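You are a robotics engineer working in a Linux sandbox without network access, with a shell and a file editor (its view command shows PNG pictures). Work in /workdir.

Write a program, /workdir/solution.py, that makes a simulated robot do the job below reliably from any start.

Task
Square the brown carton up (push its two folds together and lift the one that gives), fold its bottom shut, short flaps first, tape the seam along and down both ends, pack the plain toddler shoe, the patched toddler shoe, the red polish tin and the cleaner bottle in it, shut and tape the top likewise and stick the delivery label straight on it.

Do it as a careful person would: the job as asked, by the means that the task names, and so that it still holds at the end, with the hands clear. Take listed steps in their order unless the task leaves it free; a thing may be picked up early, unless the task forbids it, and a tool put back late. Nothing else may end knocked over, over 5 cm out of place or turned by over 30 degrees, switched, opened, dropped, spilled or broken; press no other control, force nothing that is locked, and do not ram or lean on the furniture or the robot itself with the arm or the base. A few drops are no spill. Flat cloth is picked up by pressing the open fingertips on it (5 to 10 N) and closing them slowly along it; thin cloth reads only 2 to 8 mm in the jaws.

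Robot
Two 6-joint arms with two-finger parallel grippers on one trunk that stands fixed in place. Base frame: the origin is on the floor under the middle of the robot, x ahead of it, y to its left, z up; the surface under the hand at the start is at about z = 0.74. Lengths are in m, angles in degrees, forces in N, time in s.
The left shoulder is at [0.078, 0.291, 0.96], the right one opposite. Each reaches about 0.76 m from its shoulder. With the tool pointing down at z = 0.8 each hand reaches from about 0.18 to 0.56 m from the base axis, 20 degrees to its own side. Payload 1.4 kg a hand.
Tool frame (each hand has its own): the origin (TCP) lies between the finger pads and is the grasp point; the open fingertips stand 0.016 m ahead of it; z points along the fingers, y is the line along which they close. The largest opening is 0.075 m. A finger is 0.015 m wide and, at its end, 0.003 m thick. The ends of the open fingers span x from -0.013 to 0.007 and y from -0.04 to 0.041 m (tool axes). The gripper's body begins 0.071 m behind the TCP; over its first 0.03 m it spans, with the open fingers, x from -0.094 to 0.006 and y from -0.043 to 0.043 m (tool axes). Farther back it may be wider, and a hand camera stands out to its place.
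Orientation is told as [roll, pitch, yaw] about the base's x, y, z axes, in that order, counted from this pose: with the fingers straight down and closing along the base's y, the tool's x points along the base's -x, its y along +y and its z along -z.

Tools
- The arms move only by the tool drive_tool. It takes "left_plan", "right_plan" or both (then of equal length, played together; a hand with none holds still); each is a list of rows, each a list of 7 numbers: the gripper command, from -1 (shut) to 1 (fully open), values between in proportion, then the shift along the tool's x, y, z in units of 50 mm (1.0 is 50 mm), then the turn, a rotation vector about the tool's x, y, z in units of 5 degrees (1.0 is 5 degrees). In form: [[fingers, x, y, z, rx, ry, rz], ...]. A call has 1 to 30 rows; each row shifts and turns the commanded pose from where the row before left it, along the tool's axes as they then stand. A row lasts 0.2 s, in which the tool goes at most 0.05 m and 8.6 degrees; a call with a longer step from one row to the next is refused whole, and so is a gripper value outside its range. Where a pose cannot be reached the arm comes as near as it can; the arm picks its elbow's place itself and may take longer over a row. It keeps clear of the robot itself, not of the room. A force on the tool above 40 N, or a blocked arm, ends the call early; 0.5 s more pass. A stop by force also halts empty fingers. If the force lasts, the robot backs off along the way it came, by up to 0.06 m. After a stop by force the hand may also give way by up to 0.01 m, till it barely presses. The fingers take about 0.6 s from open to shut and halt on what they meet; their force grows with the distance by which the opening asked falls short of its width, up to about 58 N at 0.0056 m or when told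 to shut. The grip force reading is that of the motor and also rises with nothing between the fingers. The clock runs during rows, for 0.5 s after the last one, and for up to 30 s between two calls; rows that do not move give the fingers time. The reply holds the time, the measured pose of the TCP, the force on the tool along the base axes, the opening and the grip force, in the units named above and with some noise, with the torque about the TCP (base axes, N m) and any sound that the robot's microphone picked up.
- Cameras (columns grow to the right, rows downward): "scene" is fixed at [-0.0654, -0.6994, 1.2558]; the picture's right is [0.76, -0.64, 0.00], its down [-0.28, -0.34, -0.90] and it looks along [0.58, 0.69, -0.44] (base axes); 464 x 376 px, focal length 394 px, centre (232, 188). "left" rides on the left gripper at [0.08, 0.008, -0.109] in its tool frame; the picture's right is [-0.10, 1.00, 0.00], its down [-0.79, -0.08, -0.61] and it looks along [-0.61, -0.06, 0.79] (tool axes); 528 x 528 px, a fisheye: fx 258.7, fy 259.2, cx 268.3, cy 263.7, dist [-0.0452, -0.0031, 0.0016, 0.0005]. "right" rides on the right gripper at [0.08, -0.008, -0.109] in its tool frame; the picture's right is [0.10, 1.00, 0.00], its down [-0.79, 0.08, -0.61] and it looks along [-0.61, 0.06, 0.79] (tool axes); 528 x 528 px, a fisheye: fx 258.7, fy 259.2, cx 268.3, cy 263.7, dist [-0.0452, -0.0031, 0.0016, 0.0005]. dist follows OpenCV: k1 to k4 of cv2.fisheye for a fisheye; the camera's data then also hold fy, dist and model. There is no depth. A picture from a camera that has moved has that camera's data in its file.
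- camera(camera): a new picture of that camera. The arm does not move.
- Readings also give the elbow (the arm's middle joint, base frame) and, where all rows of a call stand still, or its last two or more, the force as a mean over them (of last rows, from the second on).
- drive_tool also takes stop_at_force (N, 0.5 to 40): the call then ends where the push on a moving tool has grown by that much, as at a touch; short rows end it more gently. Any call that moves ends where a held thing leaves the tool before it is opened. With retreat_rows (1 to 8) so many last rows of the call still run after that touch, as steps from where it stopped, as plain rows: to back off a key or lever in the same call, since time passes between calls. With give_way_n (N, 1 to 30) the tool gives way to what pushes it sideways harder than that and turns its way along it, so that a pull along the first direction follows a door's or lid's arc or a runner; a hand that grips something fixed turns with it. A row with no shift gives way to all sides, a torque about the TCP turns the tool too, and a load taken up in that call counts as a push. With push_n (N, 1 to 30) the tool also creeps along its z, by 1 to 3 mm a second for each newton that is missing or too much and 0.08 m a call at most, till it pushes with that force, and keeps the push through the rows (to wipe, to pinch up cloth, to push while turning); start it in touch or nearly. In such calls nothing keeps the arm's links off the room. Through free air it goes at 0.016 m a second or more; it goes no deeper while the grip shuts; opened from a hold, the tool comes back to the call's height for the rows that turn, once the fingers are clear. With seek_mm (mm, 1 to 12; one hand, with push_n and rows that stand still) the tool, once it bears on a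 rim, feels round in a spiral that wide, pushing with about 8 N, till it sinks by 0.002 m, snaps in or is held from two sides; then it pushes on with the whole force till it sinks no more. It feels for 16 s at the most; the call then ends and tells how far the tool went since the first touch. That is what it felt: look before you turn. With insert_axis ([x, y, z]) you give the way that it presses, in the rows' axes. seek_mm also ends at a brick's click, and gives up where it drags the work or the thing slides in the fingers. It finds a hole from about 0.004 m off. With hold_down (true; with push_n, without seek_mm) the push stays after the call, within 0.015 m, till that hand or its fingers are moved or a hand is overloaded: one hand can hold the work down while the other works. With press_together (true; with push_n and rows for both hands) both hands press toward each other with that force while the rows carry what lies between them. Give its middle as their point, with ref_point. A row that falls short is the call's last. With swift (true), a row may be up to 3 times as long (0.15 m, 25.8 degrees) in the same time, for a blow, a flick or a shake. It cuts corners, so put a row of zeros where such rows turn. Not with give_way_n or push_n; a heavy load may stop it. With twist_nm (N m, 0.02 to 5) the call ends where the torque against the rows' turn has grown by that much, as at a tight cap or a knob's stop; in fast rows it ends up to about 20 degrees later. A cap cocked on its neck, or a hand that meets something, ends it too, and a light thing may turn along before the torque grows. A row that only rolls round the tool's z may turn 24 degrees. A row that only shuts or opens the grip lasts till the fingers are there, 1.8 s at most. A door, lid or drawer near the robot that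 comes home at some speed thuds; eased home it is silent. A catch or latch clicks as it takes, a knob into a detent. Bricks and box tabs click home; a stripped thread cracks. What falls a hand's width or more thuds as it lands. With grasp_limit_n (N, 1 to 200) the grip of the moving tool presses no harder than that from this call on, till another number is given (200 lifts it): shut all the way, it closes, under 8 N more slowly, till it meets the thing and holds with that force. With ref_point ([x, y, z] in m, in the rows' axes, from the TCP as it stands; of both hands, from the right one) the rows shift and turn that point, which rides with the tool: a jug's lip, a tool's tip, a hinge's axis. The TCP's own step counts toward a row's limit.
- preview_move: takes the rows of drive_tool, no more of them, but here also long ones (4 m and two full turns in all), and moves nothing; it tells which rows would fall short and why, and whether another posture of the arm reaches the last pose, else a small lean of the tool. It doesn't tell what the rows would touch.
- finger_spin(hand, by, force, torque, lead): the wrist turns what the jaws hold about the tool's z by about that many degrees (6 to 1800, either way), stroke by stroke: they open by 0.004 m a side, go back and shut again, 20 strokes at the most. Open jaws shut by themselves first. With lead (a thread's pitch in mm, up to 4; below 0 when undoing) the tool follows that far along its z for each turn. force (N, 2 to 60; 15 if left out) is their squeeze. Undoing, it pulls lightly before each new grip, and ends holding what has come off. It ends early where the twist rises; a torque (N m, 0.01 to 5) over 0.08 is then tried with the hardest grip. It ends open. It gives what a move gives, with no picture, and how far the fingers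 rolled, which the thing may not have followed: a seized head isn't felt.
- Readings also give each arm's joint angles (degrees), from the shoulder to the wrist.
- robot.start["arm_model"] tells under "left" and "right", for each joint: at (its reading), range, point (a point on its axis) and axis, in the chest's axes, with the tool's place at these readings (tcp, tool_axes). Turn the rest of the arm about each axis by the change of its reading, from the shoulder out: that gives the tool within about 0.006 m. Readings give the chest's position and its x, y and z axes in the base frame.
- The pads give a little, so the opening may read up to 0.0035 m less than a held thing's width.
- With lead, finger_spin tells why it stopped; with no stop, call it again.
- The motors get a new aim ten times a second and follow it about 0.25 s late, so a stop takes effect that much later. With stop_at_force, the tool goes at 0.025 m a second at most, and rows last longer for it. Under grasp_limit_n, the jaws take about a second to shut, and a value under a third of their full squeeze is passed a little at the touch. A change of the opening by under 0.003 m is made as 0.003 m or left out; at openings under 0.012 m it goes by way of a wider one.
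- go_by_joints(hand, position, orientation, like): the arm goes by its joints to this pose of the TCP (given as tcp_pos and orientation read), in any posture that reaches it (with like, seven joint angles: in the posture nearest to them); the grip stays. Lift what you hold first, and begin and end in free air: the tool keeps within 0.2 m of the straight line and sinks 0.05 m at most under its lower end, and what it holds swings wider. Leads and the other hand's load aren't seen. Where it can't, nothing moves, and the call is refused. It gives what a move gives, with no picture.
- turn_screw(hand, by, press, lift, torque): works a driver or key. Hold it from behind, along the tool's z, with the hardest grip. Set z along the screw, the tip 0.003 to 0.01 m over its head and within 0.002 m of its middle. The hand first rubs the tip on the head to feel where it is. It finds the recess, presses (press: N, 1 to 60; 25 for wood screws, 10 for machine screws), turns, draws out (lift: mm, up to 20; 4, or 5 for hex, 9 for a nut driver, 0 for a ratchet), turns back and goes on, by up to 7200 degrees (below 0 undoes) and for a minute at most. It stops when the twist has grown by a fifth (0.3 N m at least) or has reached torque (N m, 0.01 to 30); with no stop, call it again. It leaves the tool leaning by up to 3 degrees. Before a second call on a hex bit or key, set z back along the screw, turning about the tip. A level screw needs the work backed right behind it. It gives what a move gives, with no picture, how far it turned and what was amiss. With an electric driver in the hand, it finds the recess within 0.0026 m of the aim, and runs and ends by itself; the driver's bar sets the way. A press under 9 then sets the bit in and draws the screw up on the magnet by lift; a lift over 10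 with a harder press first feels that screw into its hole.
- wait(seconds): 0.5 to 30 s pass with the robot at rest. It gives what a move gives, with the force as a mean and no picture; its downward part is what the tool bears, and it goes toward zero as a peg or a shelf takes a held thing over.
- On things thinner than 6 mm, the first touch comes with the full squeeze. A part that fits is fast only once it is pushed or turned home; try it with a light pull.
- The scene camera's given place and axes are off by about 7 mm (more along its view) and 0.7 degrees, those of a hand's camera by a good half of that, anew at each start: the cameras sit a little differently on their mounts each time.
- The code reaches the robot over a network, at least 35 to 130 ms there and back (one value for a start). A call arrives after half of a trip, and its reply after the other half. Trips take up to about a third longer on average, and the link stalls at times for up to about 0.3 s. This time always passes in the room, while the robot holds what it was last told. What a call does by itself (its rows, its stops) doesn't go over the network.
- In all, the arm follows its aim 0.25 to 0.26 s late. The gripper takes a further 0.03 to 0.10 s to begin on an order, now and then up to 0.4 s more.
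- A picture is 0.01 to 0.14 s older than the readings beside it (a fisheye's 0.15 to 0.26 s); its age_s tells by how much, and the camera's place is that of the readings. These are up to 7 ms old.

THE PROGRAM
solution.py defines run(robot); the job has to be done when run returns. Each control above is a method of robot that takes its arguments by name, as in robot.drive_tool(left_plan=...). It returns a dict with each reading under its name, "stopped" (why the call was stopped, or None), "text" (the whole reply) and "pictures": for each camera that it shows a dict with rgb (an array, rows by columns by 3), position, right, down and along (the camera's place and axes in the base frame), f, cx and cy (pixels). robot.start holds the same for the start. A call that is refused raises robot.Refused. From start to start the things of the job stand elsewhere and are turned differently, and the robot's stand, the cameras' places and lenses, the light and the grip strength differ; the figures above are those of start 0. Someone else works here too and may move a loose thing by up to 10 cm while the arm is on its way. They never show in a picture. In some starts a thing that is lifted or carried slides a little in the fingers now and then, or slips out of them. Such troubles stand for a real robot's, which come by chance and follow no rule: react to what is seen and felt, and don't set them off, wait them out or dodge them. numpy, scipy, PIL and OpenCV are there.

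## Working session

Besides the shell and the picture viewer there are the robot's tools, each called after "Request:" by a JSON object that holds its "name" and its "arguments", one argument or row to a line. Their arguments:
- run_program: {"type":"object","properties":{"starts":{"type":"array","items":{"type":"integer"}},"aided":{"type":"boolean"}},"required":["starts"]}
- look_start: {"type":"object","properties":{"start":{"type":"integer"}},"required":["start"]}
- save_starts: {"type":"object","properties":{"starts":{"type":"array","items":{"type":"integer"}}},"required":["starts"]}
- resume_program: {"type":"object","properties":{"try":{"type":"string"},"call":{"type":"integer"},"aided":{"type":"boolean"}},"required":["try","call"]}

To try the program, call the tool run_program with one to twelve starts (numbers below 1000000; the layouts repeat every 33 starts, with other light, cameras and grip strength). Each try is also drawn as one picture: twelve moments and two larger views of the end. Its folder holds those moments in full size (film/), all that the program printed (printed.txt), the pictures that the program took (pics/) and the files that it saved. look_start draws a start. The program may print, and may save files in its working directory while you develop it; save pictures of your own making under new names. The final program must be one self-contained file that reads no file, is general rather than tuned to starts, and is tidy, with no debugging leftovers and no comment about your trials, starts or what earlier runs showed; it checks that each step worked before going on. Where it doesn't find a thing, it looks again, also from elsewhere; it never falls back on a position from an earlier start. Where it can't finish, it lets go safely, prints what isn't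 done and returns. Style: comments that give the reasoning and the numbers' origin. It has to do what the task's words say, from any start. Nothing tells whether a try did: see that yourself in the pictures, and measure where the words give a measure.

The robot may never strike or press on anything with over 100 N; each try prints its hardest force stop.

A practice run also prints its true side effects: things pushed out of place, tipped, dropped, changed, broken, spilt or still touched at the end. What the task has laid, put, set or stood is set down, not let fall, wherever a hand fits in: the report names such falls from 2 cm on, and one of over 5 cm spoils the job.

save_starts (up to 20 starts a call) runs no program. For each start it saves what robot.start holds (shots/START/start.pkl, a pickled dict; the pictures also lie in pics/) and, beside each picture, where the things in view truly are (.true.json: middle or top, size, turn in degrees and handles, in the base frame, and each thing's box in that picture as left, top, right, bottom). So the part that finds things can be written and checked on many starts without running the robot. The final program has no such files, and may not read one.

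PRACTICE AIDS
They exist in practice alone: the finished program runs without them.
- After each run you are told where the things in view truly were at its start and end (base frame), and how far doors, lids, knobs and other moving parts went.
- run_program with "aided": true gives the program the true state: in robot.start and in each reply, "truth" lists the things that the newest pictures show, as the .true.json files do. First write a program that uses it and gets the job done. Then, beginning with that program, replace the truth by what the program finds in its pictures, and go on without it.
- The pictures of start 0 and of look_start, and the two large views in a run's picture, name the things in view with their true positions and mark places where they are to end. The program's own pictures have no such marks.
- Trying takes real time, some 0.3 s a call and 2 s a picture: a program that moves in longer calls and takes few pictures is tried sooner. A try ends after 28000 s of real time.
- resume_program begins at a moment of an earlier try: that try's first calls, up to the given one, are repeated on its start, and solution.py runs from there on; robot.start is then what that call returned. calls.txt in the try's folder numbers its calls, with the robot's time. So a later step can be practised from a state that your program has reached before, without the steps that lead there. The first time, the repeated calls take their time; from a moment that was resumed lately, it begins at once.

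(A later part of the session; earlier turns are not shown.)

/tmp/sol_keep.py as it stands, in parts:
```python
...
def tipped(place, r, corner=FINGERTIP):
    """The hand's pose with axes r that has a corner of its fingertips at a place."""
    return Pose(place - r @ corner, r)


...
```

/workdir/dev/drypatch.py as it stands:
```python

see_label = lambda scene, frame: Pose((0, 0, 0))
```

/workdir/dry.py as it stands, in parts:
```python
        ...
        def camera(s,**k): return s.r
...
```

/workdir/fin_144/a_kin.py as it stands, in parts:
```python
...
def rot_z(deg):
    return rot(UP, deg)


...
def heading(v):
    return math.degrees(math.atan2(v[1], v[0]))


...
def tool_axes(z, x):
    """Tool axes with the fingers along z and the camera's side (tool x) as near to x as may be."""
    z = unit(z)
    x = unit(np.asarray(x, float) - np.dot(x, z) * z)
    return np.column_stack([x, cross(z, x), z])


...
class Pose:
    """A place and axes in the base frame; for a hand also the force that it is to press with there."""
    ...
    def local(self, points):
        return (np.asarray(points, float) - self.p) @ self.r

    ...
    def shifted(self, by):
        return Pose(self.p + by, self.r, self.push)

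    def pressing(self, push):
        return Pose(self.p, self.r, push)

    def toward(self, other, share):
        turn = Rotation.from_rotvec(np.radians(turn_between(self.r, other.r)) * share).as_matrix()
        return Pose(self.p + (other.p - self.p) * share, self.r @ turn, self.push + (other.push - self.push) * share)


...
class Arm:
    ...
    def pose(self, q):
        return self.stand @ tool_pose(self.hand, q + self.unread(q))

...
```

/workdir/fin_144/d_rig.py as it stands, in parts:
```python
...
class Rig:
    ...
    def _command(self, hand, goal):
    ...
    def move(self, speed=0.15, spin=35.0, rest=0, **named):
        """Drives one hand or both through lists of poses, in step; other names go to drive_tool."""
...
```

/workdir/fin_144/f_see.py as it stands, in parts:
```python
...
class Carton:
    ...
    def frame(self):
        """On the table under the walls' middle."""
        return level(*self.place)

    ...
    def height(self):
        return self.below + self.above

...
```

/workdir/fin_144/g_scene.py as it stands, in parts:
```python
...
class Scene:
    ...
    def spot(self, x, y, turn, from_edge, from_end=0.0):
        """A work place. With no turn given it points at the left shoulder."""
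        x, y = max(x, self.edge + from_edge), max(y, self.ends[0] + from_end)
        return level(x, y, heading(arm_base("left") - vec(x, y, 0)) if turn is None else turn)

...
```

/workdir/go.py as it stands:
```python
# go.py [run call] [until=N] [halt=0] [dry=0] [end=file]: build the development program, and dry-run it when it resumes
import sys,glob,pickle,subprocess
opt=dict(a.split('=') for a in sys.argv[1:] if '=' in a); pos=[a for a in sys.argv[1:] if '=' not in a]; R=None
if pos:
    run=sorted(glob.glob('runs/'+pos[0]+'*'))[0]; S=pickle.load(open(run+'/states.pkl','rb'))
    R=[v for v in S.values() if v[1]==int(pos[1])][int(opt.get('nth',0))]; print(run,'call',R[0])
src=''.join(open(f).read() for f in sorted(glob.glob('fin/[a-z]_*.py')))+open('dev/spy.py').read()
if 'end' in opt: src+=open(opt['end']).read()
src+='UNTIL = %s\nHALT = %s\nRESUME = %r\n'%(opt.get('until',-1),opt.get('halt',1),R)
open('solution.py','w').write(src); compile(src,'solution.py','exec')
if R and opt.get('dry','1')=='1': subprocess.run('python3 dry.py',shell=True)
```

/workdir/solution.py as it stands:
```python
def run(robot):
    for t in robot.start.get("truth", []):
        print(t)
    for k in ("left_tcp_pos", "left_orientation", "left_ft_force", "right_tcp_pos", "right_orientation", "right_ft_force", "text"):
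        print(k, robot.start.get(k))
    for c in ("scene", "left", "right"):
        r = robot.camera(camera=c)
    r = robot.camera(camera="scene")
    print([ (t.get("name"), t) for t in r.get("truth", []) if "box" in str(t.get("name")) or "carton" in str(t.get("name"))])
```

Request:
{"name": "resume_program", "arguments": {
  "try": "144_start327",
  "call": 327,
  "aided": true
}}

```text
start 327: the program ran to its end; ended at 634 s after 4 calls; force stops 0; side effects: none; picture: runs/146_start327/film.png
truly, at the start (base frame, m): brown carton middle [0.49, -0.038, 0.742], turned -74.0 degrees; plain toddler shoe middle [0.471, 0.313, 0.761], turned -102.0 degrees; brown carton inside top [0.442, -0.052, 0.828], turned -74.0 degrees; patched toddler shoe middle [0.467, 0.16, 0.761], turned -98.0 degrees; red polish tin middle [0.675, 0.086, 0.752], turned -117.0 degrees; cleaner bottle middle [0.561, 0.399, 0.784], turned -156.0 degrees; delivery label middle [0.614, 0.29, 0.815], turned -85.0 degrees; brown carton left bottom flap middle [0.389, -0.03, 0.749], turned to 0.0 degrees (shut 90.0, open 0.0); brown carton front bottom flap middle [0.395, -0.065, 0.742], turned to 0.0 degrees (shut 90.0, open 0.0); brown carton left wall middle [0.48, -0.004, 0.749], turned to 2.0 degrees (shut 90.0, open 0.0); brown carton back bottom flap middle [0.442, -0.228, 0.752], turned to 0.0 degrees (shut 90.0, open 0.0); brown carton right bottom flap middle [0.455, -0.261, 0.745], turned to -0.0 degrees (shut 90.0, open 0.0); brown carton back wall middle [0.537, -0.201, 0.752], turned to 178.0 degrees (shut 90.0, open 0.0); label feeder middle [0.64, 0.292, 0.777], turned -85.0 degrees; brown carton left top flap middle [0.571, 0.022, 0.749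], turned to 0.0 degrees (shut 90.0, open 0.0); brown carton front top flap middle [0.585, -0.01, 0.742], turned to 0.0 degrees (shut 90.0, open 0.0)
truly, at the end (base frame, m): brown carton middle [0.835, -0.142, 0.797], turned -84.0 degrees; plain toddler shoe middle [0.471, 0.313, 0.761], turned -102.0 degrees; patched toddler shoe middle [0.467, 0.16, 0.761], turned -98.0 degrees; red polish tin middle [0.675, 0.086, 0.752], turned -117.0 degrees; cleaner bottle middle [0.561, 0.399, 0.784], turned -156.0 degrees; delivery label middle [0.614, 0.29, 0.815], turned -85.0 degrees; brown carton back top flap middle [0.665, -0.155, 0.896], turned to 3.7 degrees (shut 90.0, open 0.0); brown carton left top flap middle [0.735, -0.028, 0.892], turned to 0.0 degrees (shut 90.0, open 0.0); brown carton back wall middle [0.662, -0.155, 0.797], turned to 87.9 degrees (shut 90.0, open 0.0); brown carton right top flap middle [0.762, -0.27, 0.892], turned to -0.0 degrees (shut 90.0, open 0.0); brown carton left wall middle [0.735, -0.028, 0.797], turned to 92.1 degrees (shut 90.0, open 0.0); brown carton right wall middle [0.762, -0.27, 0.797], turned to 92.1 degrees (shut 90.0, open 0.0); brown carton front top flap middle [0.835, -0.143, 0.896], turned to 0.7 degrees (shut 90.0, open 0.0); carton leaflet middle [0.931, -0.09, 0.873], turned -84.0 degrees; red tape gun middle [0.407, -0.611, 0.769], turned 25.0 degrees; label feeder middle [0.64, 0.292, 0.777], turned -85.0 degrees
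truly, parts that move: brown carton left bottom flap turns from 90 (shut) to 0 (open) degrees: 0 at the start, 0 to 151.9 on the way, 90.8 at the end; brown carton front bottom flap turns from 90 (shut) to 0 (open) degrees: 0 at the start, -11.2 to 90.3 on the way, 90.2 at the end; brown carton left wall turns from 90 (shut) to 0 (open) degrees: 2 at the start, 2 to 135 on the way, 92.1 at the end; brown carton back bottom flap turns from 90 (shut) to 0 (open) degrees: 0 at the start, -10 to 90.3 on the way, 90.3 at the end; brown carton right bottom flap turns from 90 (shut) to 0 (open) degrees: -0 at the start, -0 to 145.5 on the way, 90.2 at the end; brown carton back wall turns from 90 (shut) to 0 (open) degrees: 178 at the start, 45 to 178 on the way, 87.9 at the end; brown carton left top flap turns from 90 (shut) to 0 (open) degrees: 0 at the start, 0 to 0 on the way, 0 at the end; brown carton front top flap turns from 90 (shut) to 0 (open) degrees: 0 at the start, -0.7 to 2.7 on the way, 0.7 at the end
, 0.9374]
right_orientation: [45.8, -27.7, -25.2]
right_ft_force: [-5.7, 1.7, 0.1]
right_ft_torque: [0.05, 0.05, 0.12]
right_opening: 0.0748
right_grasp_force: 0.0
right_joint angles: [-5.5, 21.5, 0.0, 103.0, 14.0, 55.4, 21.2]
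right_elbow: [0.176, -0.311, 1.206]
left joints allow a turn about the tool's z of: [160.0, -70.0]
right joints allow a turn about the tool's z of: [90.0, -140.0]
chest position: [-0.0, 0.0, 0.96]
chest axes: [[1.0, 0.0, 0.0], [0.0, 1.0, 0.0], [0.0, 0.0, 1.0]]
[('brown carton', {'name': 'brown carton', 'centre': [0.835, -0.142, 0.797], 'size': [0.24, 0.111, 0.004], 'yaw': -84.0, 'tilt': 90, 'foot_top_z': [0.742, 0.853]}), ('brown carton back top flap', {'name': 'brown carton back top flap', 'centre': [0.665, -0.155, 0.896], 'handles': [[0.667, -0.155, 0.931]], 'moves': 'turns', 'axis': [-0.11, 0.99, 0.0], 'pivot': [0.662, -0.155, 0.853], 'now': 3.7, 'shut_open': [90.0, 0.0]}), ('brown carton left top flap', {'name': 'brown carton left top flap', 'centre': [0.735, -0.028, 0.892], 'handles': [[0.735, -0.028, 0.927]], 'moves': 'turns', 'axis': [1.0, 0.07, 0.0], 'pivot': [0.735, -0.028, 0.849], 'now': 0.0, 'shut_open': [90.0, 0.0]}), ('brown carton back wall', {'name': 'brown carton back wall', 'centre': [0.662, -0.155, 0.797], 'moves': 'turns', 'axis': [0.0, 0.0, -1.0], 'pivot': [0.677, -0.274, 0.797], 'now': 87.9, 'shut_open': [90.0, 0.0]}), ('brown carton right top flap', {'name': 'brown carton right top flap', 'centre': [0.762, -0.27, 0.892], 'handles': [[0.762, -0.27, 0.927]], 'moves': 'turns', 'axis': [-1.0, -0.07, 0.0], 'pivot': [0.762, -0.27, 0.849], 'now': -0.0, 'shut_open': [90.0, 0.0]}), ('brown carton left wall', {'name': 'brown carton left wall', 'centre': [0.735, -0.028, 0.797], 'moves': 'turns', 'axis': [0.0, 0.0, -1.0], 'pivot': [0.65, -0.036, 0.797], 'now': 92.1, 'shut_open': [90.0, 0.0]}), ('brown carton right wall', {'name': 'brown carton right wall', 'centre': [0.762, -0.27, 0.797], 'moves': 'turns', 'axis': [0.0, 0.0, -1.0], 'pivot': [0.847, -0.262, 0.797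], 'now': 92.1, 'shut_open': [90.0, 0.0]}), ('brown carton front top flap', {'name': 'brown carton front top flap', 'centre': [0.835, -0.143, 0.896], 'handles': [[0.834, -0.143, 0.931]], 'moves': 'turns', 'axis': [0.11, -0.99, 0.0], 'pivot': [0.835, -0.142, 0.853], 'now': 0.7, 'shut_open': [90.0, 0.0]}), ('carton leaflet', {'name': 'carton leaflet', 'centre': [0.931, -0.09, 0.873], 'size': [0.42, 0.193, 0.265], 'yaw': -84.0, 'tilt': 0, 'foot_top_z': [0.74, 1.005]})]
```

```bash
cd /workdir; ls runs | tail -5; cat runs/146_start327/printed.txt | cut -c1-260 | head -40; ls runs/146_start327/pics | tail; ls runs/146_start327/film
```

```text
144_start334
145_start323
145_start327
145_start330
146_start327
{'name': 'brown carton', 'centre': [0.835, -0.142, 0.797], 'size': [0.24, 0.111, 0.004], 'yaw': -84.0, 'tilt': 90, 'foot_top_z': [0.742, 0.853]}
{'name': 'plain toddler shoe', 'centre': [0.471, 0.313, 0.761], 'size': [0.055, 0.144, 0.042], 'yaw': -102.0, 'tilt': 0, 'foot_top_z': [0.74, 0.782]}
{'name': 'brown carton inside', 'top': [0.749, -0.152, 0.748], 'size': [0.228, 0.158], 'yaw': -84.0}
{'name': 'patched toddler shoe', 'centre': [0.467, 0.16, 0.761], 'size': [0.055, 0.144, 0.042], 'yaw': -98.0, 'tilt': 0, 'foot_top_z': [0.74, 0.782]}
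{'name': 'red polish tin', 'centre': [0.675, 0.086, 0.752], 'size': [0.058, 0.058, 0.024], 'yaw': -117.0, 'tilt': 0, 'foot_top_z': [0.74, 0.764]}
{'name': 'cleaner bottle', 'centre': [0.561, 0.399, 0.784], 'size': [0.038, 0.038, 0.089], 'yaw': -156.0, 'tilt': 0, 'foot_top_z': [0.74, 0.829]}
{'name': 'delivery label', 'centre': [0.614, 0.29, 0.815], 'size': [0.076, 0.114, 0.0], 'yaw': -85.0, 'tilt': 0, 'foot_top_z': [0.814, 0.816]}
{'name': 'brown carton back top flap', 'centre': [0.665, -0.155, 0.896], 'handles': [[0.667, -0.155, 0.931]], 'moves': 'turns', 'axis': [-0.11, 0.99, 0.0], 'pivot': [0.662, -0.155, 0.853], 'now': 3.7, 'shut_open': [90.0, 0.0]}
{'name': 'brown carton left top flap', 'centre': [0.735, -0.028, 0.892], 'handles': [[0.735, -0.028, 0.927]], 'moves': 'turns', 'axis': [1.0, 0.07, 0.0], 'pivot': [0.735, -0.028, 0.849], 'now': 0.0, 'shut_open': [90.0, 0.0]}
{'name': 'brown carton back wall', 'centre': [0.662, -0.155, 0.797], 'moves': 'turns', 'axis': [0.0, 0.0, -1.0], 'pivot': [0.677, -0.274, 0.797], 'now': 87.9, 'shut_open': [90.0, 0.0]}
{'name': 'brown carton left wall', 'centre': [0.735, -0.028, 0.797], 'moves': 'turns', 'axis': [0.0, 0.0, -1.0], 'pivot': [0.65, -0.036, 0.797], 'now': 92.1, 'shut_open': [90.0, 0.0]}
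{'name': 'brown carton back bottom flap', 'centre': [0.705, -0.151, 0.742], 'handles': [[0.744, -0.185, 0.742]], 'moves': 'turns', 'axis': [0.11, -0.99, 0.0], 'pivot': [0.662, -0.155, 0.742], 'now': 90.3, 'shut_open': [90.0, 0.0]}
{'name': 'brown carton right wall', 'centre': [0.762, -0.27, 0.797], 'moves': 'turns', 'axis': [0.0, 0.0, -1.0], 'pivot': [0.847, -0.262, 0.797], 'now': 92.1, 'shut_open': [90.0, 0.0]}
{'name': 'brown carton left bottom flap', 'centre': [0.738, -0.071, 0.746], 'handles': [[0.713, -0.108, 0.747]], 'moves': 'turns', 'axis': [-1.0, -0.07, 0.0], 'pivot': [0.735, -0.028, 0.746], 'now': 90.8, 'shut_open': [90.0, 0.0]}
{'name': 'brown carton front top flap', 'centre': [0.835, -0.143, 0.896], 'handles': [[0.834, -0.143, 0.931]], 'moves': 'turns', 'axis': [0.11, -0.99, 0.0], 'pivot': [0.835, -0.142, 0.853], 'now': 0.7, 'shut_open': [90.0, 0.0]}
{'name': 'brown carton right bottom flap', 'centre': [0.759, -0.227, 0.746], 'handles': [[0.784, -0.19, 0.746]], 'moves': 'turns', 'axis': [1.0, 0.07, 0.0], 'pivot': [0.762, -0.27, 0.746], 'now': 90.2, 'shut_open': [90.0, 0.0]}
left_tcp_pos [0.5417, -0.0673, 0.9503]
left_orientation [-46.7, -16.5, 11.0]
left_ft_force [-7.0, 3.3, -1.3]
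right_tcp_pos [0.524, -0.2372, 0.9374]
right_orientation [45.8, -27.7, -25.2]
right_ft_force [-5.7, 1.7, 0.1]
text clock: 633.2
left_tcp_pos: [0.5417, -0.0673, 0.9503]
left_orientation: [-46.7, -16.5, 11.0]
left_ft_force: [-7.0, 3.3, -1.3]
left_ft_torque: [0.05, -0.01, 0.07]
left_opening: 0.0748
left_grasp_force: 0.0
left_joint angles: [27.8, 51.6, 0.0, 51.6, 34.1, 63.6, 42.2]
left_elbow: [0.2609, 0.1939, 1.124]
right_tcp_pos: [0.524, -0.2372, 0.9374]
right_orientation: [45.8, -27.7, -25.2]
right_ft_force: [-5.7, 1.7, 0.1]
right_ft_torque: [0.05, 0.05, 0.12]
right_opening: 0.0748
right_grasp_force: 0.0
right_joint angles: [-5.5, 21.5, 0.0, 103.0, 14.0, 55.4, 21.2]
right_elbow: [0.176, -0.311, 1.206]
left joints allow a turn about the tool's z of: [160.0, -70.0]
373_scene.json
373_scene.png
374_left.json
374_left.png
375_right.json
375_right.png
376_scene.json
376_scene.png
00_0s.png
01_24s.png
02_57s.png
03_102s.png
04_129s.png
05_161s.png
06_218s.png
07_288s.png
08_360s.png
09_450s.png
10_586s.png
11_634s.png
```

Request:
{"name": "resume_program", "arguments": {
  "try": "144_start327",
  "call": 326,
  "aided": true
}}

```text
start 327: the program ran to its end; ended at 627 s after 4 calls; force stops 0; side effects: parcel right is still touched; parcel left is still touched; picture: runs/147_start327/film.png
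truly, at the start (base frame, m): brown carton middle [0.49, -0.038, 0.742], turned -74.0 degrees; plain toddler shoe middle [0.471, 0.313, 0.761], turned -102.0 degrees; brown carton inside top [0.442, -0.052, 0.828], turned -74.0 degrees; patched toddler shoe middle [0.467, 0.16, 0.761], turned -98.0 degrees; red polish tin middle [0.675, 0.086, 0.752], turned -117.0 degrees; cleaner bottle middle [0.561, 0.399, 0.784], turned -156.0 degrees; delivery label middle [0.614, 0.29, 0.815], turned -85.0 degrees; brown carton left bottom flap middle [0.389, -0.03, 0.749], turned to 0.0 degrees (shut 90.0, open 0.0); brown carton front bottom flap middle [0.395, -0.065, 0.742], turned to 0.0 degrees (shut 90.0, open 0.0); brown carton left wall middle [0.48, -0.004, 0.749], turned to 2.0 degrees (shut 90.0, open 0.0); brown carton back bottom flap middle [0.442, -0.228, 0.752], turned to 0.0 degrees (shut 90.0, open 0.0); brown carton right bottom flap middle [0.455, -0.261, 0.745], turned to -0.0 degrees (shut 90.0, open 0.0); brown carton back wall middle [0.537, -0.201, 0.752], turned to 178.0 degrees (shut 90.0, open 0.0); label feeder middle [0.64, 0.292, 0.777], turned -85.0 degrees; brown carton left top flap middle [0.571, 0.022, 0.749], turned to 0.0 degrees (shut 90.0, open 0.0); brown carton front top flap middle [0.585, -0.01, 0.742], turned to 0.0 degrees (shut 90.0, open 0.0)
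truly, at the end (base frame, m): brown carton middle [0.409, -0.182, 0.882], turned -46.0 degrees; plain toddler shoe middle [0.471, 0.313, 0.761], turned -102.0 degrees; brown carton inside top [0.472, -0.121, 0.931], turned -46.0 degrees; patched toddler shoe middle [0.467, 0.16, 0.761], turned -98.0 degrees; cleaner bottle middle [0.561, 0.399, 0.784], turned -156.0 degrees; delivery label middle [0.614, 0.29, 0.815], turned -85.0 degrees; brown carton left bottom flap middle [0.416, -0.061, 0.931], turned to 92.5 degrees (shut 90.0, open 0.0); brown carton right wall middle [0.554, -0.207, 0.882], turned to 92.1 degrees (shut 90.0, open 0.0); brown carton front bottom flap middle [0.44, -0.152, 0.937], turned to 90.2 degrees (shut 90.0, open 0.0); brown carton left wall middle [0.385, -0.031, 0.881], turned to 92.1 degrees (shut 90.0, open 0.0); brown carton back bottom flap middle [0.499, -0.087, 0.937], turned to 90.3 degrees (shut 90.0, open 0.0); brown carton right top flap middle [0.554, -0.207, 0.787], turned to 0.0 degrees (shut 90.0, open 0.0); brown carton left top flap middle [0.385, -0.031, 0.786], turned to -0.0 degrees (shut 90.0, open 0.0); brown carton front top flap middle [0.41, -0.181, 0.783], turned to 0.9 degrees (shut 90.0, open 0.0); red tape gun middle [0.407, -0.611, 0.769], turned 25.0 degrees
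truly, parts that move: brown carton left bottom flap turns from 90 (shut) to 0 (open) degrees: 0 at the start, 0 to 151.9 on the way, 92.5 at the end; brown carton front bottom flap turns from 90 (shut) to 0 (open) degrees: 0 at the start, -11.2 to 90.3 on the way, 90.2 at the end; brown carton left wall turns from 90 (shut) to 0 (open) degrees: 2 at the start, 2 to 135 on the way, 92.1 at the end; brown carton back bottom flap turns from 90 (shut) to 0 (open) degrees: 0 at the start, -10 to 90.3 on the way, 90.3 at the end; brown carton right bottom flap turns from 90 (shut) to 0 (open) degrees: -0 at the start, -0 to 145.5 on the way, 90.4 at the end; brown carton back wall turns from 90 (shut) to 0 (open) degrees: 178 at the start, 45 to 178 on the way, 87.9 at the end; brown carton left top flap turns from 90 (shut) to 0 (open) degrees: 0 at the start, 0 to 0 on the way, -0 at the end; brown carton front top flap turns from 90 (shut) to 0 (open) degrees: 0 at the start, -0.7 to 2.7 on the way, 0.9 at the end
urn about the tool's z of: [210.0, -30.0]
right joints allow a turn about the tool's z of: [130.0, -110.0]
chest position: [-0.0, 0.0, 0.96]
chest axes: [[1.0, 0.0, 0.0], [0.0, 1.0, 0.0], [0.0, 0.0, 1.0]]
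[('brown carton', {'name': 'brown carton', 'centre': [0.409, -0.182, 0.882], 'size': [0.24, 0.111, 0.004], 'yaw': -46.0, 'tilt': 90, 'foot_top_z': [0.826, 0.937]}), ('brown carton inside', {'name': 'brown carton inside', 'top': [0.472, -0.121, 0.931], 'size': [0.228, 0.158], 'yaw': -46.0}), ('brown carton left bottom flap', {'name': 'brown carton left bottom flap', 'centre': [0.416, -0.061, 0.931], 'handles': [[0.46, -0.066, 0.93]], 'moves': 'turns', 'axis': [0.7, 0.72, 0.0], 'pivot': [0.385, -0.031, 0.933], 'now': 92.5, 'shut_open': [90.0, 0.0]}), ('brown carton right wall', {'name': 'brown carton right wall', 'centre': [0.554, -0.207, 0.882], 'moves': 'turns', 'axis': [0.0, 0.0, 1.0], 'pivot': [0.493, -0.267, 0.882], 'now': 92.1, 'shut_open': [90.0, 0.0]}), ('brown carton front bottom flap', {'name': 'brown carton front bottom flap', 'centre': [0.44, -0.152, 0.937], 'handles': [[0.438, -0.099, 0.937]], 'moves': 'turns', 'axis': [-0.69, 0.72, 0.0], 'pivot': [0.409, -0.181, 0.937], 'now': 90.2, 'shut_open': [90.0, 0.0]}), ('brown carton left wall', {'name': 'brown carton left wall', 'centre': [0.385, -0.031, 0.881], 'moves': 'turns', 'axis': [0.0, 0.0, 1.0], 'pivot': [0.446, 0.029, 0.881], 'now': 92.1, 'shut_open': [90.0, 0.0]}), ('brown carton back bottom flap', {'name': 'brown carton back bottom flap', 'centre': [0.499, -0.087, 0.937], 'handles': [[0.501, -0.139, 0.937]], 'moves': 'turns', 'axis': [0.69, -0.72, 0.0], 'pivot': [0.53, -0.057, 0.937], 'now': 90.3, 'shut_open': [90.0, 0.0]}), ('brown carton right top flap', {'name': 'brown carton right top flap', 'centre': [0.554, -0.207, 0.787], 'handles': [[0.554, -0.207, 0.752]], 'moves': 'turns', 'axis': [0.7, 0.72, 0.0], 'pivot': [0.554, -0.207, 0.83], 'now': 0.0, 'shut_open': [90.0, 0.0]}), ('brown carton left top flap',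 {'name': 'brown carton left top flap', 'centre': [0.385, -0.031, 0.786], 'handles': [[0.385, -0.031, 0.752]], 'moves': 'turns', 'axis': [-0.7, -0.72, 0.0], 'pivot': [0.385, -0.031, 0.83], 'now': -0.0, 'shut_open': [90.0, 0.0]}), ('brown carton front top flap', {'name': 'brown carton front top flap', 'centre': [0.41, -0.181, 0.783], 'handles': [[0.41, -0.181, 0.748]], 'moves': 'turns', 'axis': [0.69, -0.72, 0.0], 'pivot': [0.409, -0.182, 0.826], 'now': 0.9, 'shut_open': [90.0, 0.0]})]
```

```bash
cd /workdir; cat runs/147_start327/printed.txt | grep -E "^(left|right)_(tcp|ori|ft_force)" | head -6; grep -n -A22 "^== 12" runs/145_start327/log.txt | cut -c1-220; for r in runs/143_*; do echo $r $(grep -m1 "edge 0" $r/log.txt | cut -c1-20) $(grep "carton's ends" $r/log.txt | sed 's/.*ends//' | tr '\n' ' '); done
```

```text
left_tcp_pos [0.3396, -0.103, 0.9525]
left_orientation [-42.5, -15.9, 41.9]
left_ft_force [-3.1, 2.6, 2.1]
right_tcp_pos [0.4929, -0.2347, 0.9451]
right_orientation [41.4, -29.6, 5.2]
right_ft_force [6.4, -5.9, 1.1]
373:== 12 tip the carton over  call 303 t535 cpu33
374-#304 R[336,-166,993] F[3,1,2] o60 e[-3,2,-1]
375-#306 cam right 
376-#307 R[421,-249,992] F[-6,0,-3] o60 e[-2,-1,0]
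377-#309 cam right 
378-   carton 0.474 -0.114 134 off 7 4 0 shear 2 q1.03
379-   best reach the carton's ends 0.5 1.74
380-   best reach the carton's ends 1.0 3.57
381-#310 L[370,298,1174] F[2,1,2] o75 e[1,0,-2] R[421,-248,992] F[-2,-1,-1] o75 e[-2,1,0]
382-#311 R[506,-253,961] F[0,0,2] o75 e[-3,-1,0]
383-#312 L[319,-77,966] F[-1,2,1] o75 e[0,0,-1]
384-#313 L[326,-84,952] F[-2,3,0] o75 e[0,0,0] R[499,-245,943] F[5,-3,1] o75 e[-3,-1,-3]
385-#314 L[326,-84,952] F[-2,1,0] o75 e[0,0,0] R[503,-245,948] F[-5,2,-1] o75 e[-1,-1,-1]
386-#315 L[340,-98,955] F[-7,9,-1] o75 e[-12,15,-19] R[491,-232,949] F[6,-6,-1] o75 e[19,-13,-5]
387-#316 L[544,-59,944] F[-7,9,3] o75 e[4,11,-5] R[533,-258,934] F[-5,-6,0] o75 e[5,-18,-5]
388-#317 L[552,-59,937] F[-5,8,-1] o75 e[6,11,-5] R[538,-258,927] F[-4,-6,0] o75 e[4,-18,-5]
389-#318 L[553,-24,946] F[10,-4,0] o75 e[2,-1,0] R[539,-288,941] F[-2,2,-2] o75 e[0,0,-1]
390-#319 L[372,298,1176] F[2,0,3] o75 e[3,-1,0]
391-#320 R[347,-197,982] F[0,-1,-1] o75 e[1,-1,0]
392-#322 cam right frbf=90 lebf=93 lew=92 ribf=91
393-#323 R[420,-285,982] F[-4,0,-2] o75 e[-1,0,0]
394-#325 cam right babf=90 frbf=90 lebf=93 ribf=91
395-   carton 0.514 -0.153 88 off 4 4 -0 shear -2 q0.99
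runs/143_start212 edge 0.26 ends [- 0.25 2.51 1.0 4.28
runs/143_start213 edge 0.35 ends [- 0.5 1.89 1.0 3.46
runs/143_start214 edge 0.305 ends [ 0.25 1.87 1.0 4.28
runs/143_start215 edge 0.245 ends [ 0.25 2.51 1.0 4.31
runs/143_start216 edge 0.205 ends [ 0.25 2.51 1.0 4.31
runs/143_start217 edge 0.16 ends [- 0.25 2.51 1.0 4.28
runs/143_start218 edge 0.245 ends [ 0.25 2.51 1.0 4.29
runs/143_start219 edge 0.3 ends [-0 0.25 2.02 1.0 4.26
runs/143_start220 edge 0.205 ends [ 0.25 2.51 1.0 4.32
runs/143_start221 edge 0.22 ends [- 0.25 2.51 1.0 4.29
runs/143_start222 edge 0.215 ends [ 0.25 2.51 1.0 4.29
runs/143_start223 edge 0.165 ends [ 0.25 2.51 1.0 4.28
```

```bash
cd /workdir; cp final_144.py keep_final.py; sed -n 80,140p dev/spy.py; cat dev/s129.py | head -20; cat ed.py
```

```text
def halted(scene, trouble):
    log("TROUBLE", "" if isinstance(trouble, Trouble) else "BUG " + repr(trouble), trouble, "|", " < ".join(f.name for f in traceback.extract_tb(trouble.__traceback__)[:0:-1] if f.name[0] != "<"))
    if not DRY:
        for c in ("scene", "left", "right"): SPY.camera(camera=c)
    return HALT
TRUE = {"plain shoe": "plain toddler shoe", "patched shoe": "patched toddler shoe", "tin": "red polish tin", "bottle": "cleaner bottle", "label": "delivery label"}
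def true_place(name):
    T = SPY.now
    if name in TRUE and TRUE[name] in T: t = T[TRUE[name]]; return vec(*t["centre"][:2], t["yaw"] + 90), t["centre"][2], t.get("tilt", 0)
    if name == "gun" and "red tape gun" in T: t = T["red tape gun"]; return vec(*t["handles"][0][:2], t["yaw"]), t["handles"][0][2], t.get("tilt", 0)
    if name == "carton" and "brown carton" in T:
        t = T["brown carton"]; e = vec(*cs(t["yaw"])); return vec(*(t["centre"][:2] + 0.085 * e), t["yaw"]), 0, 0
    if name == "box" and "brown carton" in T and "back wall" in T:
        return vec(*(np.add(T["brown carton"]["centre"], T["back wall"]["centre"]) / 2)[:2], T["brown carton"]["yaw"]), 0, 0
def compare(name, x):
    if x is None: return None
    x = x.place if name == "box" else x; t = true_place(name); out = "%.3f %.3f %.0f" % tuple(x)
    if t is None: return out
    d = x - t[0]; turn = 0 if name in ("tin", "bottle") else (d[2] + 90) % 180 - 90 if name == "box" else wrap(d[2])
    return out + " off %.0f %.0f %.0f" % (*d[:2] * 1000, turn) + (" tilt %s" % t[2] if t[2] > 3 else "")
def peek(name, frame):
    if not SPY.truth or DRY: return ""
    SPY.camera(camera="right"); t = true_place(name)
    return name if t is None else "%s %s turn %.0f tilt %s" % (name, np.round(1000 * frame.local((*t[0][:2], t[1]))), wrap(t[0][2] - heading(frame.r[:, 0])), t[2])
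DRY = False
def watch(*what):
    if not SPY.truth or DRY: return
    SPY.camera(camera="scene"); t = SPY.now.get("brown carton")
    if t: log("   watch", *what, np.round(1000 * np.array(t["centre"])).astype(int).tolist(), "y%.0f t%s" % (t["yaw"], t.get("tilt", 0)))
def keep(name, pictures, guess, x):
    if DRY or not KEEP: return
    pics = [dict(rgb=cv2.imencode(".png", p.rgb)[1], pose=flat(p.pose), f=p.f, c=p.c, angles=p.angles, radii=p.radii, colours={k: np.packbits(v) for k, v in p.colours.items()}) for p in pictures]
    pickle.dump(dict(name=name, pics=pics, guess=flat(guess), x=x, truth=SPY.now, free=SPY.scene.free), open("fit_%03d_%s.pkl" % (SPY.n, name.replace(" ", "_")), "wb"))
KEEP = True
def felt(rig, hand):
    q, load = rig.joints(hand), rig.load[hand]
    lag = joints_for(hand, rig.aim[hand]) - q - give_under(hand, q, load.middle, load.weight * UP) - rig.trim[hand]
    G = np.array([give_under(hand, q, load.point, e) for e in np.eye(3)]).T
    W = vec(0.1, 0.1, 0.1, 1, 1, 1) * JOINT_STIFFNESS
    return np.linalg.lstsq(G * W[:, None], lag * W, rcond=None)[0]
def true_box(box):
    if not SPY.truth or DRY: return ""
    SPY.camera(camera="scene"); t = SPY.now.get("brown carton")
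    return "" if not t else "wall %s y%.0f t%s" % (np.round(1000 * box.local(t["centre"])).astype(int).tolist(), wrap(t["yaw"] - heading(box.r[:, 0])), t.get("tilt"))
def tips(box, **corner):
    rig = SPY.rig
    out = " ".join("%s%s" % (h[0].upper(), np.round(1000 * box.local(rig.pose(h).at(c))).astype(int).tolist()) for h, c in corner.items())
    if not SPY.truth or DRY: return out
    SPY.camera(camera="scene"); t = true_place("box")
    w = SPY.now.get("brown carton")
    return out + (" box %s" % np.round(1000 * box.local((*t[0][:2], TABLE_Z))[:2]).astype(int).tolist() if t else "") + (" y%.1f t%s" % ((w["yaw"] - heading(box.r[:, 0]) + 90) % 180 - 90, w.get("tilt")) if w else "")
_cmd = Rig._command; OVER = {}
def _command(s, h, goal):
    q, load = s.arms[h].readings(goal), s.load[h]
    if q is not None and STATES and not DRY:
        q = q + s.trim[h] + give_under(h, q, load.middle, load.weight * UP) + give_under(h, q, load.point, goal.push)
        o = np.maximum(JOINT_LO - q, q - JOINT_HI); k = (list(STATES.values())[-1][1], h)
        if o.max() > OVER.get(k, 1) + 1: OVER[k] = o.max(); log("   OVER", h, "joint", o.argmax(), o.max().round(1), goal.p.round(3))
    return _cmd(s, h, goal)
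Rig._command = _command
def true_gun(box):
def dev_start(scene):
    rig = scene.rig; SPY.n = 588
    for n in GOODS: scene.remove(n)
    scene.remove("gun")
    rig.aim = {h: rig.read_pose(h) for h in HANDS}; rig.goal = {h: rig.pose(h) for h in HANDS}; rig.adrift = {h: True for h in HANDS}
    rig.grip = {"left": 0.062 / 0.0375 - 1, "right": 0.02 / 0.0375 - 1}; rig.trim = {h: np.zeros(6) for h in HANDS}
    rig.load = {h: NO_LOAD for h in HANDS}; scene.held = {h: None for h in HANDS}
    at = scene.spot(*SEALING); scene.set_carton(Carton((*at.p[:2], heading(at.r[:, 0])), False, SHUT, SHUT)); scene.hold = at
    scene.put("gun", (0.5, -0.33, 0)); scene.dropped.add("gun")
    log("holds", holds_flaps(scene), scene.carton.place, rig.goal["left"].p)
    STATES[0] = (0, 21, b"")
    for c in ("scene", "right"):
        SPY.camera(camera=c); log({n: {k: t.get(k) for k in ("centre", "yaw", "tilt", "handles")} for n, t in SPY.now.items() if n in ("red tape gun", "brown carton")})
    scene.untaped = True; let_go(scene)
    return 21
def sub(f,a,b,n=1):
    f=f if '/' in f else __import__('glob').glob('/workdir/fin/'+f+'_*.py')[0]
    s=open(f).read(); assert s.count(a)>=1,(f,a); assert n==0 or s.count(a)==1,('many',f,a); open(f,'w').write(s.replace(a,b))
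def cut(f,a,b,new):
    """replace from the start of a up to (not including) b"""
    f=f if '/' in f else __import__('glob').glob('/workdir/fin/'+f+'_*.py')[0]
    s=open(f).read(); assert s.count(a)==1,(f,a,s.count(a)); i=s.index(a); j=s.index(b,i+1) if b else len(s); open(f,'w').write(s[:i]+new+s[j:])
```

```bash
cd /workdir; cp final_144.py solution.py; cat final.py | head -40; cat dry.py | head -50
```

```text
# final.py: builds the tidy solution.py from fin/ (development lines taken out)
import glob,re,ast,sys
lines=''.join(open(f).read() for f in sorted(glob.glob('/workdir/fin/[a-z]_*.py'))).split('\n')
src='\n'.join(l for l in lines if not l.rstrip().endswith('# dev') and not re.match(r'\s*log\(',l))
compile(src,'solution.py','exec')
for w in ('log(','watch(','keep(','peek(','compare(','true_box','tips(','SPY','truth'):
    for l in src.split('\n'):
        if re.search(r'(?<![\w.])'+re.escape(w),l): print('LEFT OVER',l)
open(sys.argv[1] if len(sys.argv)>1 else '/workdir/solution.py','w').write(src); print(len(src.split('\n')),'lines')
# dry run of solution.py against an ideal robot, with the perception taken out: dry.py [state files or run dirs]
import pickle,sys,os,glob,time,numpy as np
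src=open('/workdir/solution.py').read(); start0=pickle.load(open('/workdir/shots/0/start.pkl','rb'))
for m in ("the fingertips have slipped off a fold","the fold has not risen with the fingers","the strip of tape is not whole","the carton does not stand firm against the roller","the long flaps have not gone down"): src=src.replace('raise Trouble("%s")'%m,'pass')
src=src.replace('if not rips():','if 0:').replace('if up < lid - 0.006:','if beyond > 0:')
def one(R,tag,full=True):
    os.makedirs('/tmp/dry/'+tag,exist_ok=True); os.chdir('/tmp/dry/'+tag); t0=time.time()
    ns={}; exec(compile(src,'/workdir/solution.py','exec'),ns); g=type('G',(),{})(); g.__dict__=ns
    if R: ns['RESUME']=R
    ns['DRY']=ns['HALT']=True; ns['print']=lambda *a,**k: (print(*a,**k) if k else None); ns.pop('dev_end',None)
    old=g.unflat(pickle.loads(g.zlib.decompress(ns['RESUME'][2])))
    class Fake:
        class Refused(Exception): pass
        def __init__(s): s.r=dict(start0,text='',stopped=None,truth=None); s.P=dict(old.rig.aim); s.show(); s.start=s.r
        def show(s):
            for h in g.HANDS: s.r[h+'_tcp_pos']=s.P[h].p; s.r[h+'_orientation']=g.to_rpy(s.P[h].r)
            return s.r
        def camera(s,**k): return s.r
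        def wait(s,**k): return s.r
        def go_by_joints(s,**k): return s.r
        def drive_tool(s,**k):
            s.r=dict(s.r)
            for h in g.HANDS:
                for row in k.get(h+'_plan',[]):
                    row=np.array(row); assert np.linalg.norm(row[1:4])<=1 and np.linalg.norm(row[4:])<=8.6/5,row
                    s.P[h]=s.P[h]@g.Pose(row[1:4]*0.05,g.Rotation.from_rotvec(np.radians(row[4:]*5)).as_matrix()); s.r[h+'_opening']=(row[0]+1)*0.0375
            return s.show()
    g.Scene.look=lambda s,h: None; g.Scene.search=lambda s,n,p: s.put(n,s.places[n],s.shapes[n]) or s.dropped.discard(n) or True; g.Scene.fit_carton=lambda s,p,c,*a,**k: (c,1.0)
    ns['seen_in_carton']=lambda *a: True; ns['check_gun']=lambda s: g.GUN_WORK; ns['check_grip']=ns['check_flap']=lambda *a: None; ns['feel_table']=lambda *a: 0.0
    exec(open('/workdir/dev/drypatch.py').read(),ns)
    cmd=g.Rig._command; over={}
    def command(s,h,goal):
        q=s.arms[h].readings(goal)
        if q is not None:
            o=max(np.max(g.JOINT_LO-q),np.max(q-g.JOINT_HI))
            if o>0: k=list(ns['STATES'].values())[-1][1]; over[k,h[0]]=max(over.get((k,h[0]),0),round(o,1))
        return cmd(s,h,goal)
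    g.Rig._command=command
    play=g.Rig._play; near={}
    def _play(s,aims,o):
        r=play(s,aims,o); gap=g.gap_between(*[s.balls(h) for h in g.HANDS])
        if gap<0.012: k=list(ns['STATES'].values())[-1][1]; near[k]=min(near.get(k,99),round(1000*gap))
        return r
    g.Rig._play=_play
    try: g.run(Fake())
    except Exception: import traceback; traceback.print_exc(limit=-3)
    L=open('log.txt').read().split('\n'); step='';low=[]
    for l in L:
        if l.startswith('=='): step=l.split()[1]
        if l.startswith('   best') and float(l.split()[-1])<0.5: low.append(step+':'+l[8:])
```

```bash
cd /workdir; cat > dev/s327.py <<'EOF'
def dev_start(scene):
    rig = scene.rig; STATES[0] = (0, 12, b"")
    carton = scene.carton.at((0.473, -0.116, 134)); edge = scene.spot(*TIPPING)
    far, high = OUTSIDE[1] + 0.066, carton.height() - 0.022
    def pivot(angle):
        c, s = cs(max(angle, 50))
        at = (carton.frame() @ Pose((0, 0.066, 0))).toward(edge @ Pose((0, far * c - high * s, 0)), min(angle / 45, 1))
        return at.shifted((high * cs(angle)[0] + far * cs(angle)[1] + np.interp(angle, (0, 45, 55), (0, 0.008, 0))) * UP)
    def pad(h, at, ahead, gap=0.0, push=0.0):
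        inward = -SIDE[h] * at.r[:, 0]
        along = inward * (0.85 if h == "left" else 0.75) - UP - at.r[:, 1] * ahead
        r = rot_z(-0.35 * (heading(at.r[:, 0]) - 90)) @ tool_axes(along, at.r[:, 1])
        corner = max((vec(x, -0.0375 * np.sign(r[:, 1] @ inward), 0.016) for x in (-0.008, 0.001)), key=lambda c: r @ c @ inward)
        return tipped(at.p - inward * (OUTSIDE[0] + gap), r, corner).pressing(push * inward)
    ahead = {"left": 0.5, "right": 1.0}
    rig.grip = {h: 1.0 for h in HANDS}; rig.trim = {h: np.zeros(6) for h in HANDS}
    for h in HANDS:
        rig.goal[h] = pad(h, pivot(0), ahead[h], 0, 8); rig.aim[h] = rig._command(h, rig.goal[h])
    def show(a):
        SPY.camera(camera="scene"); t = SPY.now.get("brown carton"); at = pivot(a)
        tips_ = {h: [np.round(1000 * at.local(rig.pose(h).at((-0.004, y, 0.016)))).astype(int).tolist() for y in (-0.0375, 0.0375)] for h in HANDS}
        print(a, t and (t["centre"], t["yaw"], t.get("tilt")), tips_, [rig.reply[h + "_ft_force"] for h in HANDS])
    show(0)
    for a in (3, 6, 10, 15, 20, 25, 30, 35, 40, 45, 50, 55, 62, 70, 80):
        rig.move(speed=0.05, spin=25, **{h: pad(h, pivot(a), ahead[h], 0, 8) for h in HANDS}); show(a)
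    return 99
EOF
python3 go.py 145_start327 12 dry=0 end=dev/s327.py
```

```text
runs/145_start327 call 303
```

Request:
{"name": "resume_program", "arguments": {
  "try": "144_start327",
  "call": 326,
  "aided": true
}}

```text
start 327: the program ran to its end; ended at 644 s after 31 calls; force stops 0; side effects: parcel on the floor; picture: runs/148_start327/film.png
truly, at the start (base frame, m): brown carton middle [0.49, -0.038, 0.742], turned -74.0 degrees; plain toddler shoe middle [0.471, 0.313, 0.761], turned -102.0 degrees; brown carton inside top [0.442, -0.052, 0.828], turned -74.0 degrees; patched toddler shoe middle [0.467, 0.16, 0.761], turned -98.0 degrees; red polish tin middle [0.675, 0.086, 0.752], turned -117.0 degrees; cleaner bottle middle [0.561, 0.399, 0.784], turned -156.0 degrees; delivery label middle [0.614, 0.29, 0.815], turned -85.0 degrees; brown carton left bottom flap middle [0.389, -0.03, 0.749], turned to 0.0 degrees (shut 90.0, open 0.0); brown carton front bottom flap middle [0.395, -0.065, 0.742], turned to 0.0 degrees (shut 90.0, open 0.0); brown carton left wall middle [0.48, -0.004, 0.749], turned to 2.0 degrees (shut 90.0, open 0.0); brown carton back bottom flap middle [0.442, -0.228, 0.752], turned to 0.0 degrees (shut 90.0, open 0.0); brown carton right bottom flap middle [0.455, -0.261, 0.745], turned to -0.0 degrees (shut 90.0, open 0.0); brown carton back wall middle [0.537, -0.201, 0.752], turned to 178.0 degrees (shut 90.0, open 0.0); label feeder middle [0.64, 0.292, 0.777], turned -85.0 degrees; brown carton left top flap middle [0.571, 0.022, 0.749], turned to 0.0 degrees (shut 90.0, open 0.0); brown carton front top flap middle [0.585, -0.01, 0.742], turned to 0.0 degrees (shut 90.0, open 0.0)
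truly, at the end (base frame, m): brown carton middle [0.25, -0.38, 0.123], turned 2.0 degrees; plain toddler shoe middle [0.471, 0.313, 0.761], turned -102.0 degrees; brown carton inside top [0.161, -0.333, 0.12], turned 2.0 degrees; patched toddler shoe middle [0.467, 0.16, 0.761], turned -98.0 degrees; red polish tin middle [0.675, 0.086, 0.752], turned -117.0 degrees; cleaner bottle middle [0.561, 0.399, 0.784], turned -156.0 degrees; delivery label middle [0.614, 0.29, 0.815], turned -85.0 degrees; red tape gun middle [0.407, -0.611, 0.769], turned 25.0 degrees; carton leaflet middle [0.929, -0.09, 0.873], turned -84.0 degrees; label feeder middle [0.64, 0.292, 0.777], turned -85.0 degrees
truly, parts that move: brown carton left bottom flap turns from 90 (shut) to 0 (open) degrees: 0 at the start, 0 to 151.9 on the way, 91.3 at the end; brown carton front bottom flap turns from 90 (shut) to 0 (open) degrees: 0 at the start, -11.2 to 90.3 on the way, 90.2 at the end; brown carton left wall turns from 90 (shut) to 0 (open) degrees: 2 at the start, 2 to 135 on the way, 92.1 at the end; brown carton back bottom flap turns from 90 (shut) to 0 (open) degrees: 0 at the start, -10 to 90.3 on the way, 90.3 at the end; brown carton right bottom flap turns from 90 (shut) to 0 (open) degrees: -0 at the start, -0 to 145.5 on the way, 90.2 at the end; brown carton back wall turns from 90 (shut) to 0 (open) degrees: 178 at the start, 45 to 178 on the way, 87.9 at the end; brown carton left top flap turns from 90 (shut) to 0 (open) degrees: 0 at the start, 0 to 0 on the way, -0 at the end; brown carton front top flap turns from 90 (shut) to 0 (open) degrees: 0 at the start, -0.7 to 2.7 on the way, 0.9 at the end
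0 ([0.409, -0.181, 0.882], -46.0, 90) {'left': [[62, 20, 48], [117, 6, -1]], 'right': [[-128, -7, 1], [-69, -22, 46]]} [[-3.1, 2.6, 2.1], [6.4, -5.9, 1.1]]
3 ([0.406, -0.181, 0.889], -49.0, 93) {'left': [[62, 19, 47], [117, 6, -2]], 'right': [[-128, -7, 0], [-69, -20, 44]]} [[-1.9, 1.1, -0.1], [7.9, -5.8, -1.1]]
6 ([0.406, -0.178, 0.9], -54.0, 96) {'left': [[61, 10, 49], [117, -3, 0]], 'right': [[-128, -7, 1], [-69, -19, 45]]} [[-3.5, 3.0, -3.2], [9.4, -7.3, -0.2]]
10 ([0.402, -0.176, 0.911], -59.0, 101) {'left': [[62, 7, 50], [117, -5, 0]], 'right': [[-128, -7, 0], [-68, -18, 45]]} [[-2.6, 2.7, -2.0], [7.4, -5.4, -0.5]]
15 ([0.398, -0.173, 0.922], -65.0, 106) {'left': [[62, 5, 49], [118, -4, 0]], 'right': [[-127, -7, 0], [-67, -16, 44]]} [[-3.2, 5.2, -2.7], [7.7, -6.3, 0.7]]
20 ([0.394, -0.171, 0.935], -70.0, 112) {'left': [[62, 1, 51], [118, -7, 2]], 'right': [[-128, -8, 0], [-68, -15, 44]]} [[-6.1, 8.0, -2.0], [5.4, -7.3, -1.1]]
25 ([0.403, -0.141, 0.946], -88.0, 120) {'left': [[50, -1, 68], [102, -9, 14]], 'right': [[-111, -1, 1], [-55, -7, 49]]} [[-3.1, 4.3, -1.1], [4.5, -3.0, 0.5]]
30 ([0.392, -0.134, 0.943], -90.0, 117) {'left': [[46, -4, 72], [98, -10, 18]], 'right': [[-104, 2, 3], [-49, -2, 53]]} [[-3.6, 1.8, -1.9], [3.5, -1.3, 1.9]]
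35 ([0.159, -0.134, 0.523], -88.0, 11) {'left': [[48, -5, 71], [99, -10, 17]], 'right': [[-105, 1, 5], [-49, 0, 55]]} [[-3.5, 3.3, -2.4], [2.9, -0.5, 1.3]]
40 ([0.25, -0.381, 0.124], 13.0, 92) {'left': [[49, -6, 69], [102, -9, 16]], 'right': [[-105, 1, 5], [-50, 2, 55]]} [[-3.4, 2.6, -2.1], [2.5, -2.4, 0.7]]
45 ([0.25, -0.38, 0.123], 2.0, 92) {'left': [[50, -7, 67], [103, -9, 14]], 'right': [[-106, 0, 6], [-50, 3, 55]]} [[2.6, -1.9, 1.6], [2.6, -1.3, 1.7]]
50 ([0.25, -0.38, 0.123], 2.0, 92) {'left': [[51, -6, 67], [104, -8, 14]], 'right': [[-106, 0, 7], [-50, 3, 57]]} [[-0.4, -0.5, 2.1], [-0.5, -1.1, 2.2]]
55 ([0.25, -0.38, 0.123], 2.0, 92) {'left': [[52, -6, 64], [105, -7, 11]], 'right': [[-105, 1, 6], [-49, 4, 56]]} [[-4.1, 3.3, -1.1], [-3.3, 0.7, -1.1]]
62 ([0.25, -0.38, 0.123], 2.0, 92) {'left': [[50, -5, 66], [103, -7, 13]], 'right': [[-106, 2, 6], [-50, 4, 56]]} [[-6.4, 4.0, -2.5], [-4.1, 1.2, -1.1]]
70 ([0.25, -0.38, 0.123], 2.0, 92) {'left': [[49, -5, 65], [102, -7, 12]], 'right': [[-104, 2, 6], [-48, 5, 56]]} [[-6.9, 3.9, -1.7], [-4.5, -0.2, -0.4]]
80 ([0.25, -0.38, 0.123], 2.0, 92) {'left': [[49, -5, 65], [103, -7, 12]], 'right': [[-104, 1, 6], [-48, 4, 56]]} [[-8.4, 4.0, -1.2], [-5.0, 1.0, -1.4]]
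```

```bash
cd /workdir; cp final_144.py solution.py; cat runs/148_start327/printed.txt | cut -c1-250
```

```text
0 ([0.409, -0.181, 0.882], -46.0, 90) {'left': [[62, 20, 48], [117, 6, -1]], 'right': [[-128, -7, 1], [-69, -22, 46]]} [[-3.1, 2.6, 2.1], [6.4, -5.9, 1.1]]
3 ([0.406, -0.181, 0.889], -49.0, 93) {'left': [[62, 19, 47], [117, 6, -2]], 'right': [[-128, -7, 0], [-69, -20, 44]]} [[-1.9, 1.1, -0.1], [7.9, -5.8, -1.1]]
6 ([0.406, -0.178, 0.9], -54.0, 96) {'left': [[61, 10, 49], [117, -3, 0]], 'right': [[-128, -7, 1], [-69, -19, 45]]} [[-3.5, 3.0, -3.2], [9.4, -7.3, -0.2]]
10 ([0.402, -0.176, 0.911], -59.0, 101) {'left': [[62, 7, 50], [117, -5, 0]], 'right': [[-128, -7, 0], [-68, -18, 45]]} [[-2.6, 2.7, -2.0], [7.4, -5.4, -0.5]]
15 ([0.398, -0.173, 0.922], -65.0, 106) {'left': [[62, 5, 49], [118, -4, 0]], 'right': [[-127, -7, 0], [-67, -16, 44]]} [[-3.2, 5.2, -2.7], [7.7, -6.3, 0.7]]
20 ([0.394, -0.171, 0.935], -70.0, 112) {'left': [[62, 1, 51], [118, -7, 2]], 'right': [[-128, -8, 0], [-68, -15, 44]]} [[-6.1, 8.0, -2.0], [5.4, -7.3, -1.1]]
25 ([0.403, -0.141, 0.946], -88.0, 120) {'left': [[50, -1, 68], [102, -9, 14]], 'right': [[-111, -1, 1], [-55, -7, 49]]} [[-3.1, 4.3, -1.1], [4.5, -3.0, 0.5]]
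30 ([0.392, -0.134, 0.943], -90.0, 117) {'left': [[46, -4, 72], [98, -10, 18]], 'right': [[-104, 2, 3], [-49, -2, 53]]} [[-3.6, 1.8, -1.9], [3.5, -1.3, 1.9]]
35 ([0.159, -0.134, 0.523], -88.0, 11) {'left': [[48, -5, 71], [99, -10, 17]], 'right': [[-105, 1, 5], [-49, 0, 55]]} [[-3.5, 3.3, -2.4], [2.9, -0.5, 1.3]]
40 ([0.25, -0.381, 0.124], 13.0, 92) {'left': [[49, -6, 69], [102, -9, 16]], 'right': [[-105, 1, 5], [-50, 2, 55]]} [[-3.4, 2.6, -2.1], [2.5, -2.4, 0.7]]
45 ([0.25, -0.38, 0.123], 2.0, 92) {'left': [[50, -7, 67], [103, -9, 14]], 'right': [[-106, 0, 6], [-50, 3, 55]]} [[2.6, -1.9, 1.6], [2.6, -1.3, 1.7]]
50 ([0.25, -0.38, 0.123], 2.0, 92) {'left': [[51, -6, 67], [104, -8, 14]], 'right': [[-106, 0, 7], [-50, 3, 57]]} [[-0.4, -0.5, 2.1], [-0.5, -1.1, 2.2]]
55 ([0.25, -0.38, 0.123], 2.0, 92) {'left': [[52, -6, 64], [105, -7, 11]], 'right': [[-105, 1, 6], [-49, 4, 56]]} [[-4.1, 3.3, -1.1], [-3.3, 0.7, -1.1]]
62 ([0.25, -0.38, 0.123], 2.0, 92) {'left': [[50, -5, 66], [103, -7, 13]], 'right': [[-106, 2, 6], [-50, 4, 56]]} [[-6.4, 4.0, -2.5], [-4.1, 1.2, -1.1]]
70 ([0.25, -0.38, 0.123], 2.0, 92) {'left': [[49, -5, 65], [102, -7, 12]], 'right': [[-104, 2, 6], [-48, 5, 56]]} [[-6.9, 3.9, -1.7], [-4.5, -0.2, -0.4]]
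80 ([0.25, -0.38, 0.123], 2.0, 92) {'left': [[49, -5, 65], [103, -7, 12]], 'right': [[-104, 1, 6], [-48, 4, 56]]} [[-8.4, 4.0, -1.2], [-5.0, 1.0, -1.4]]
```

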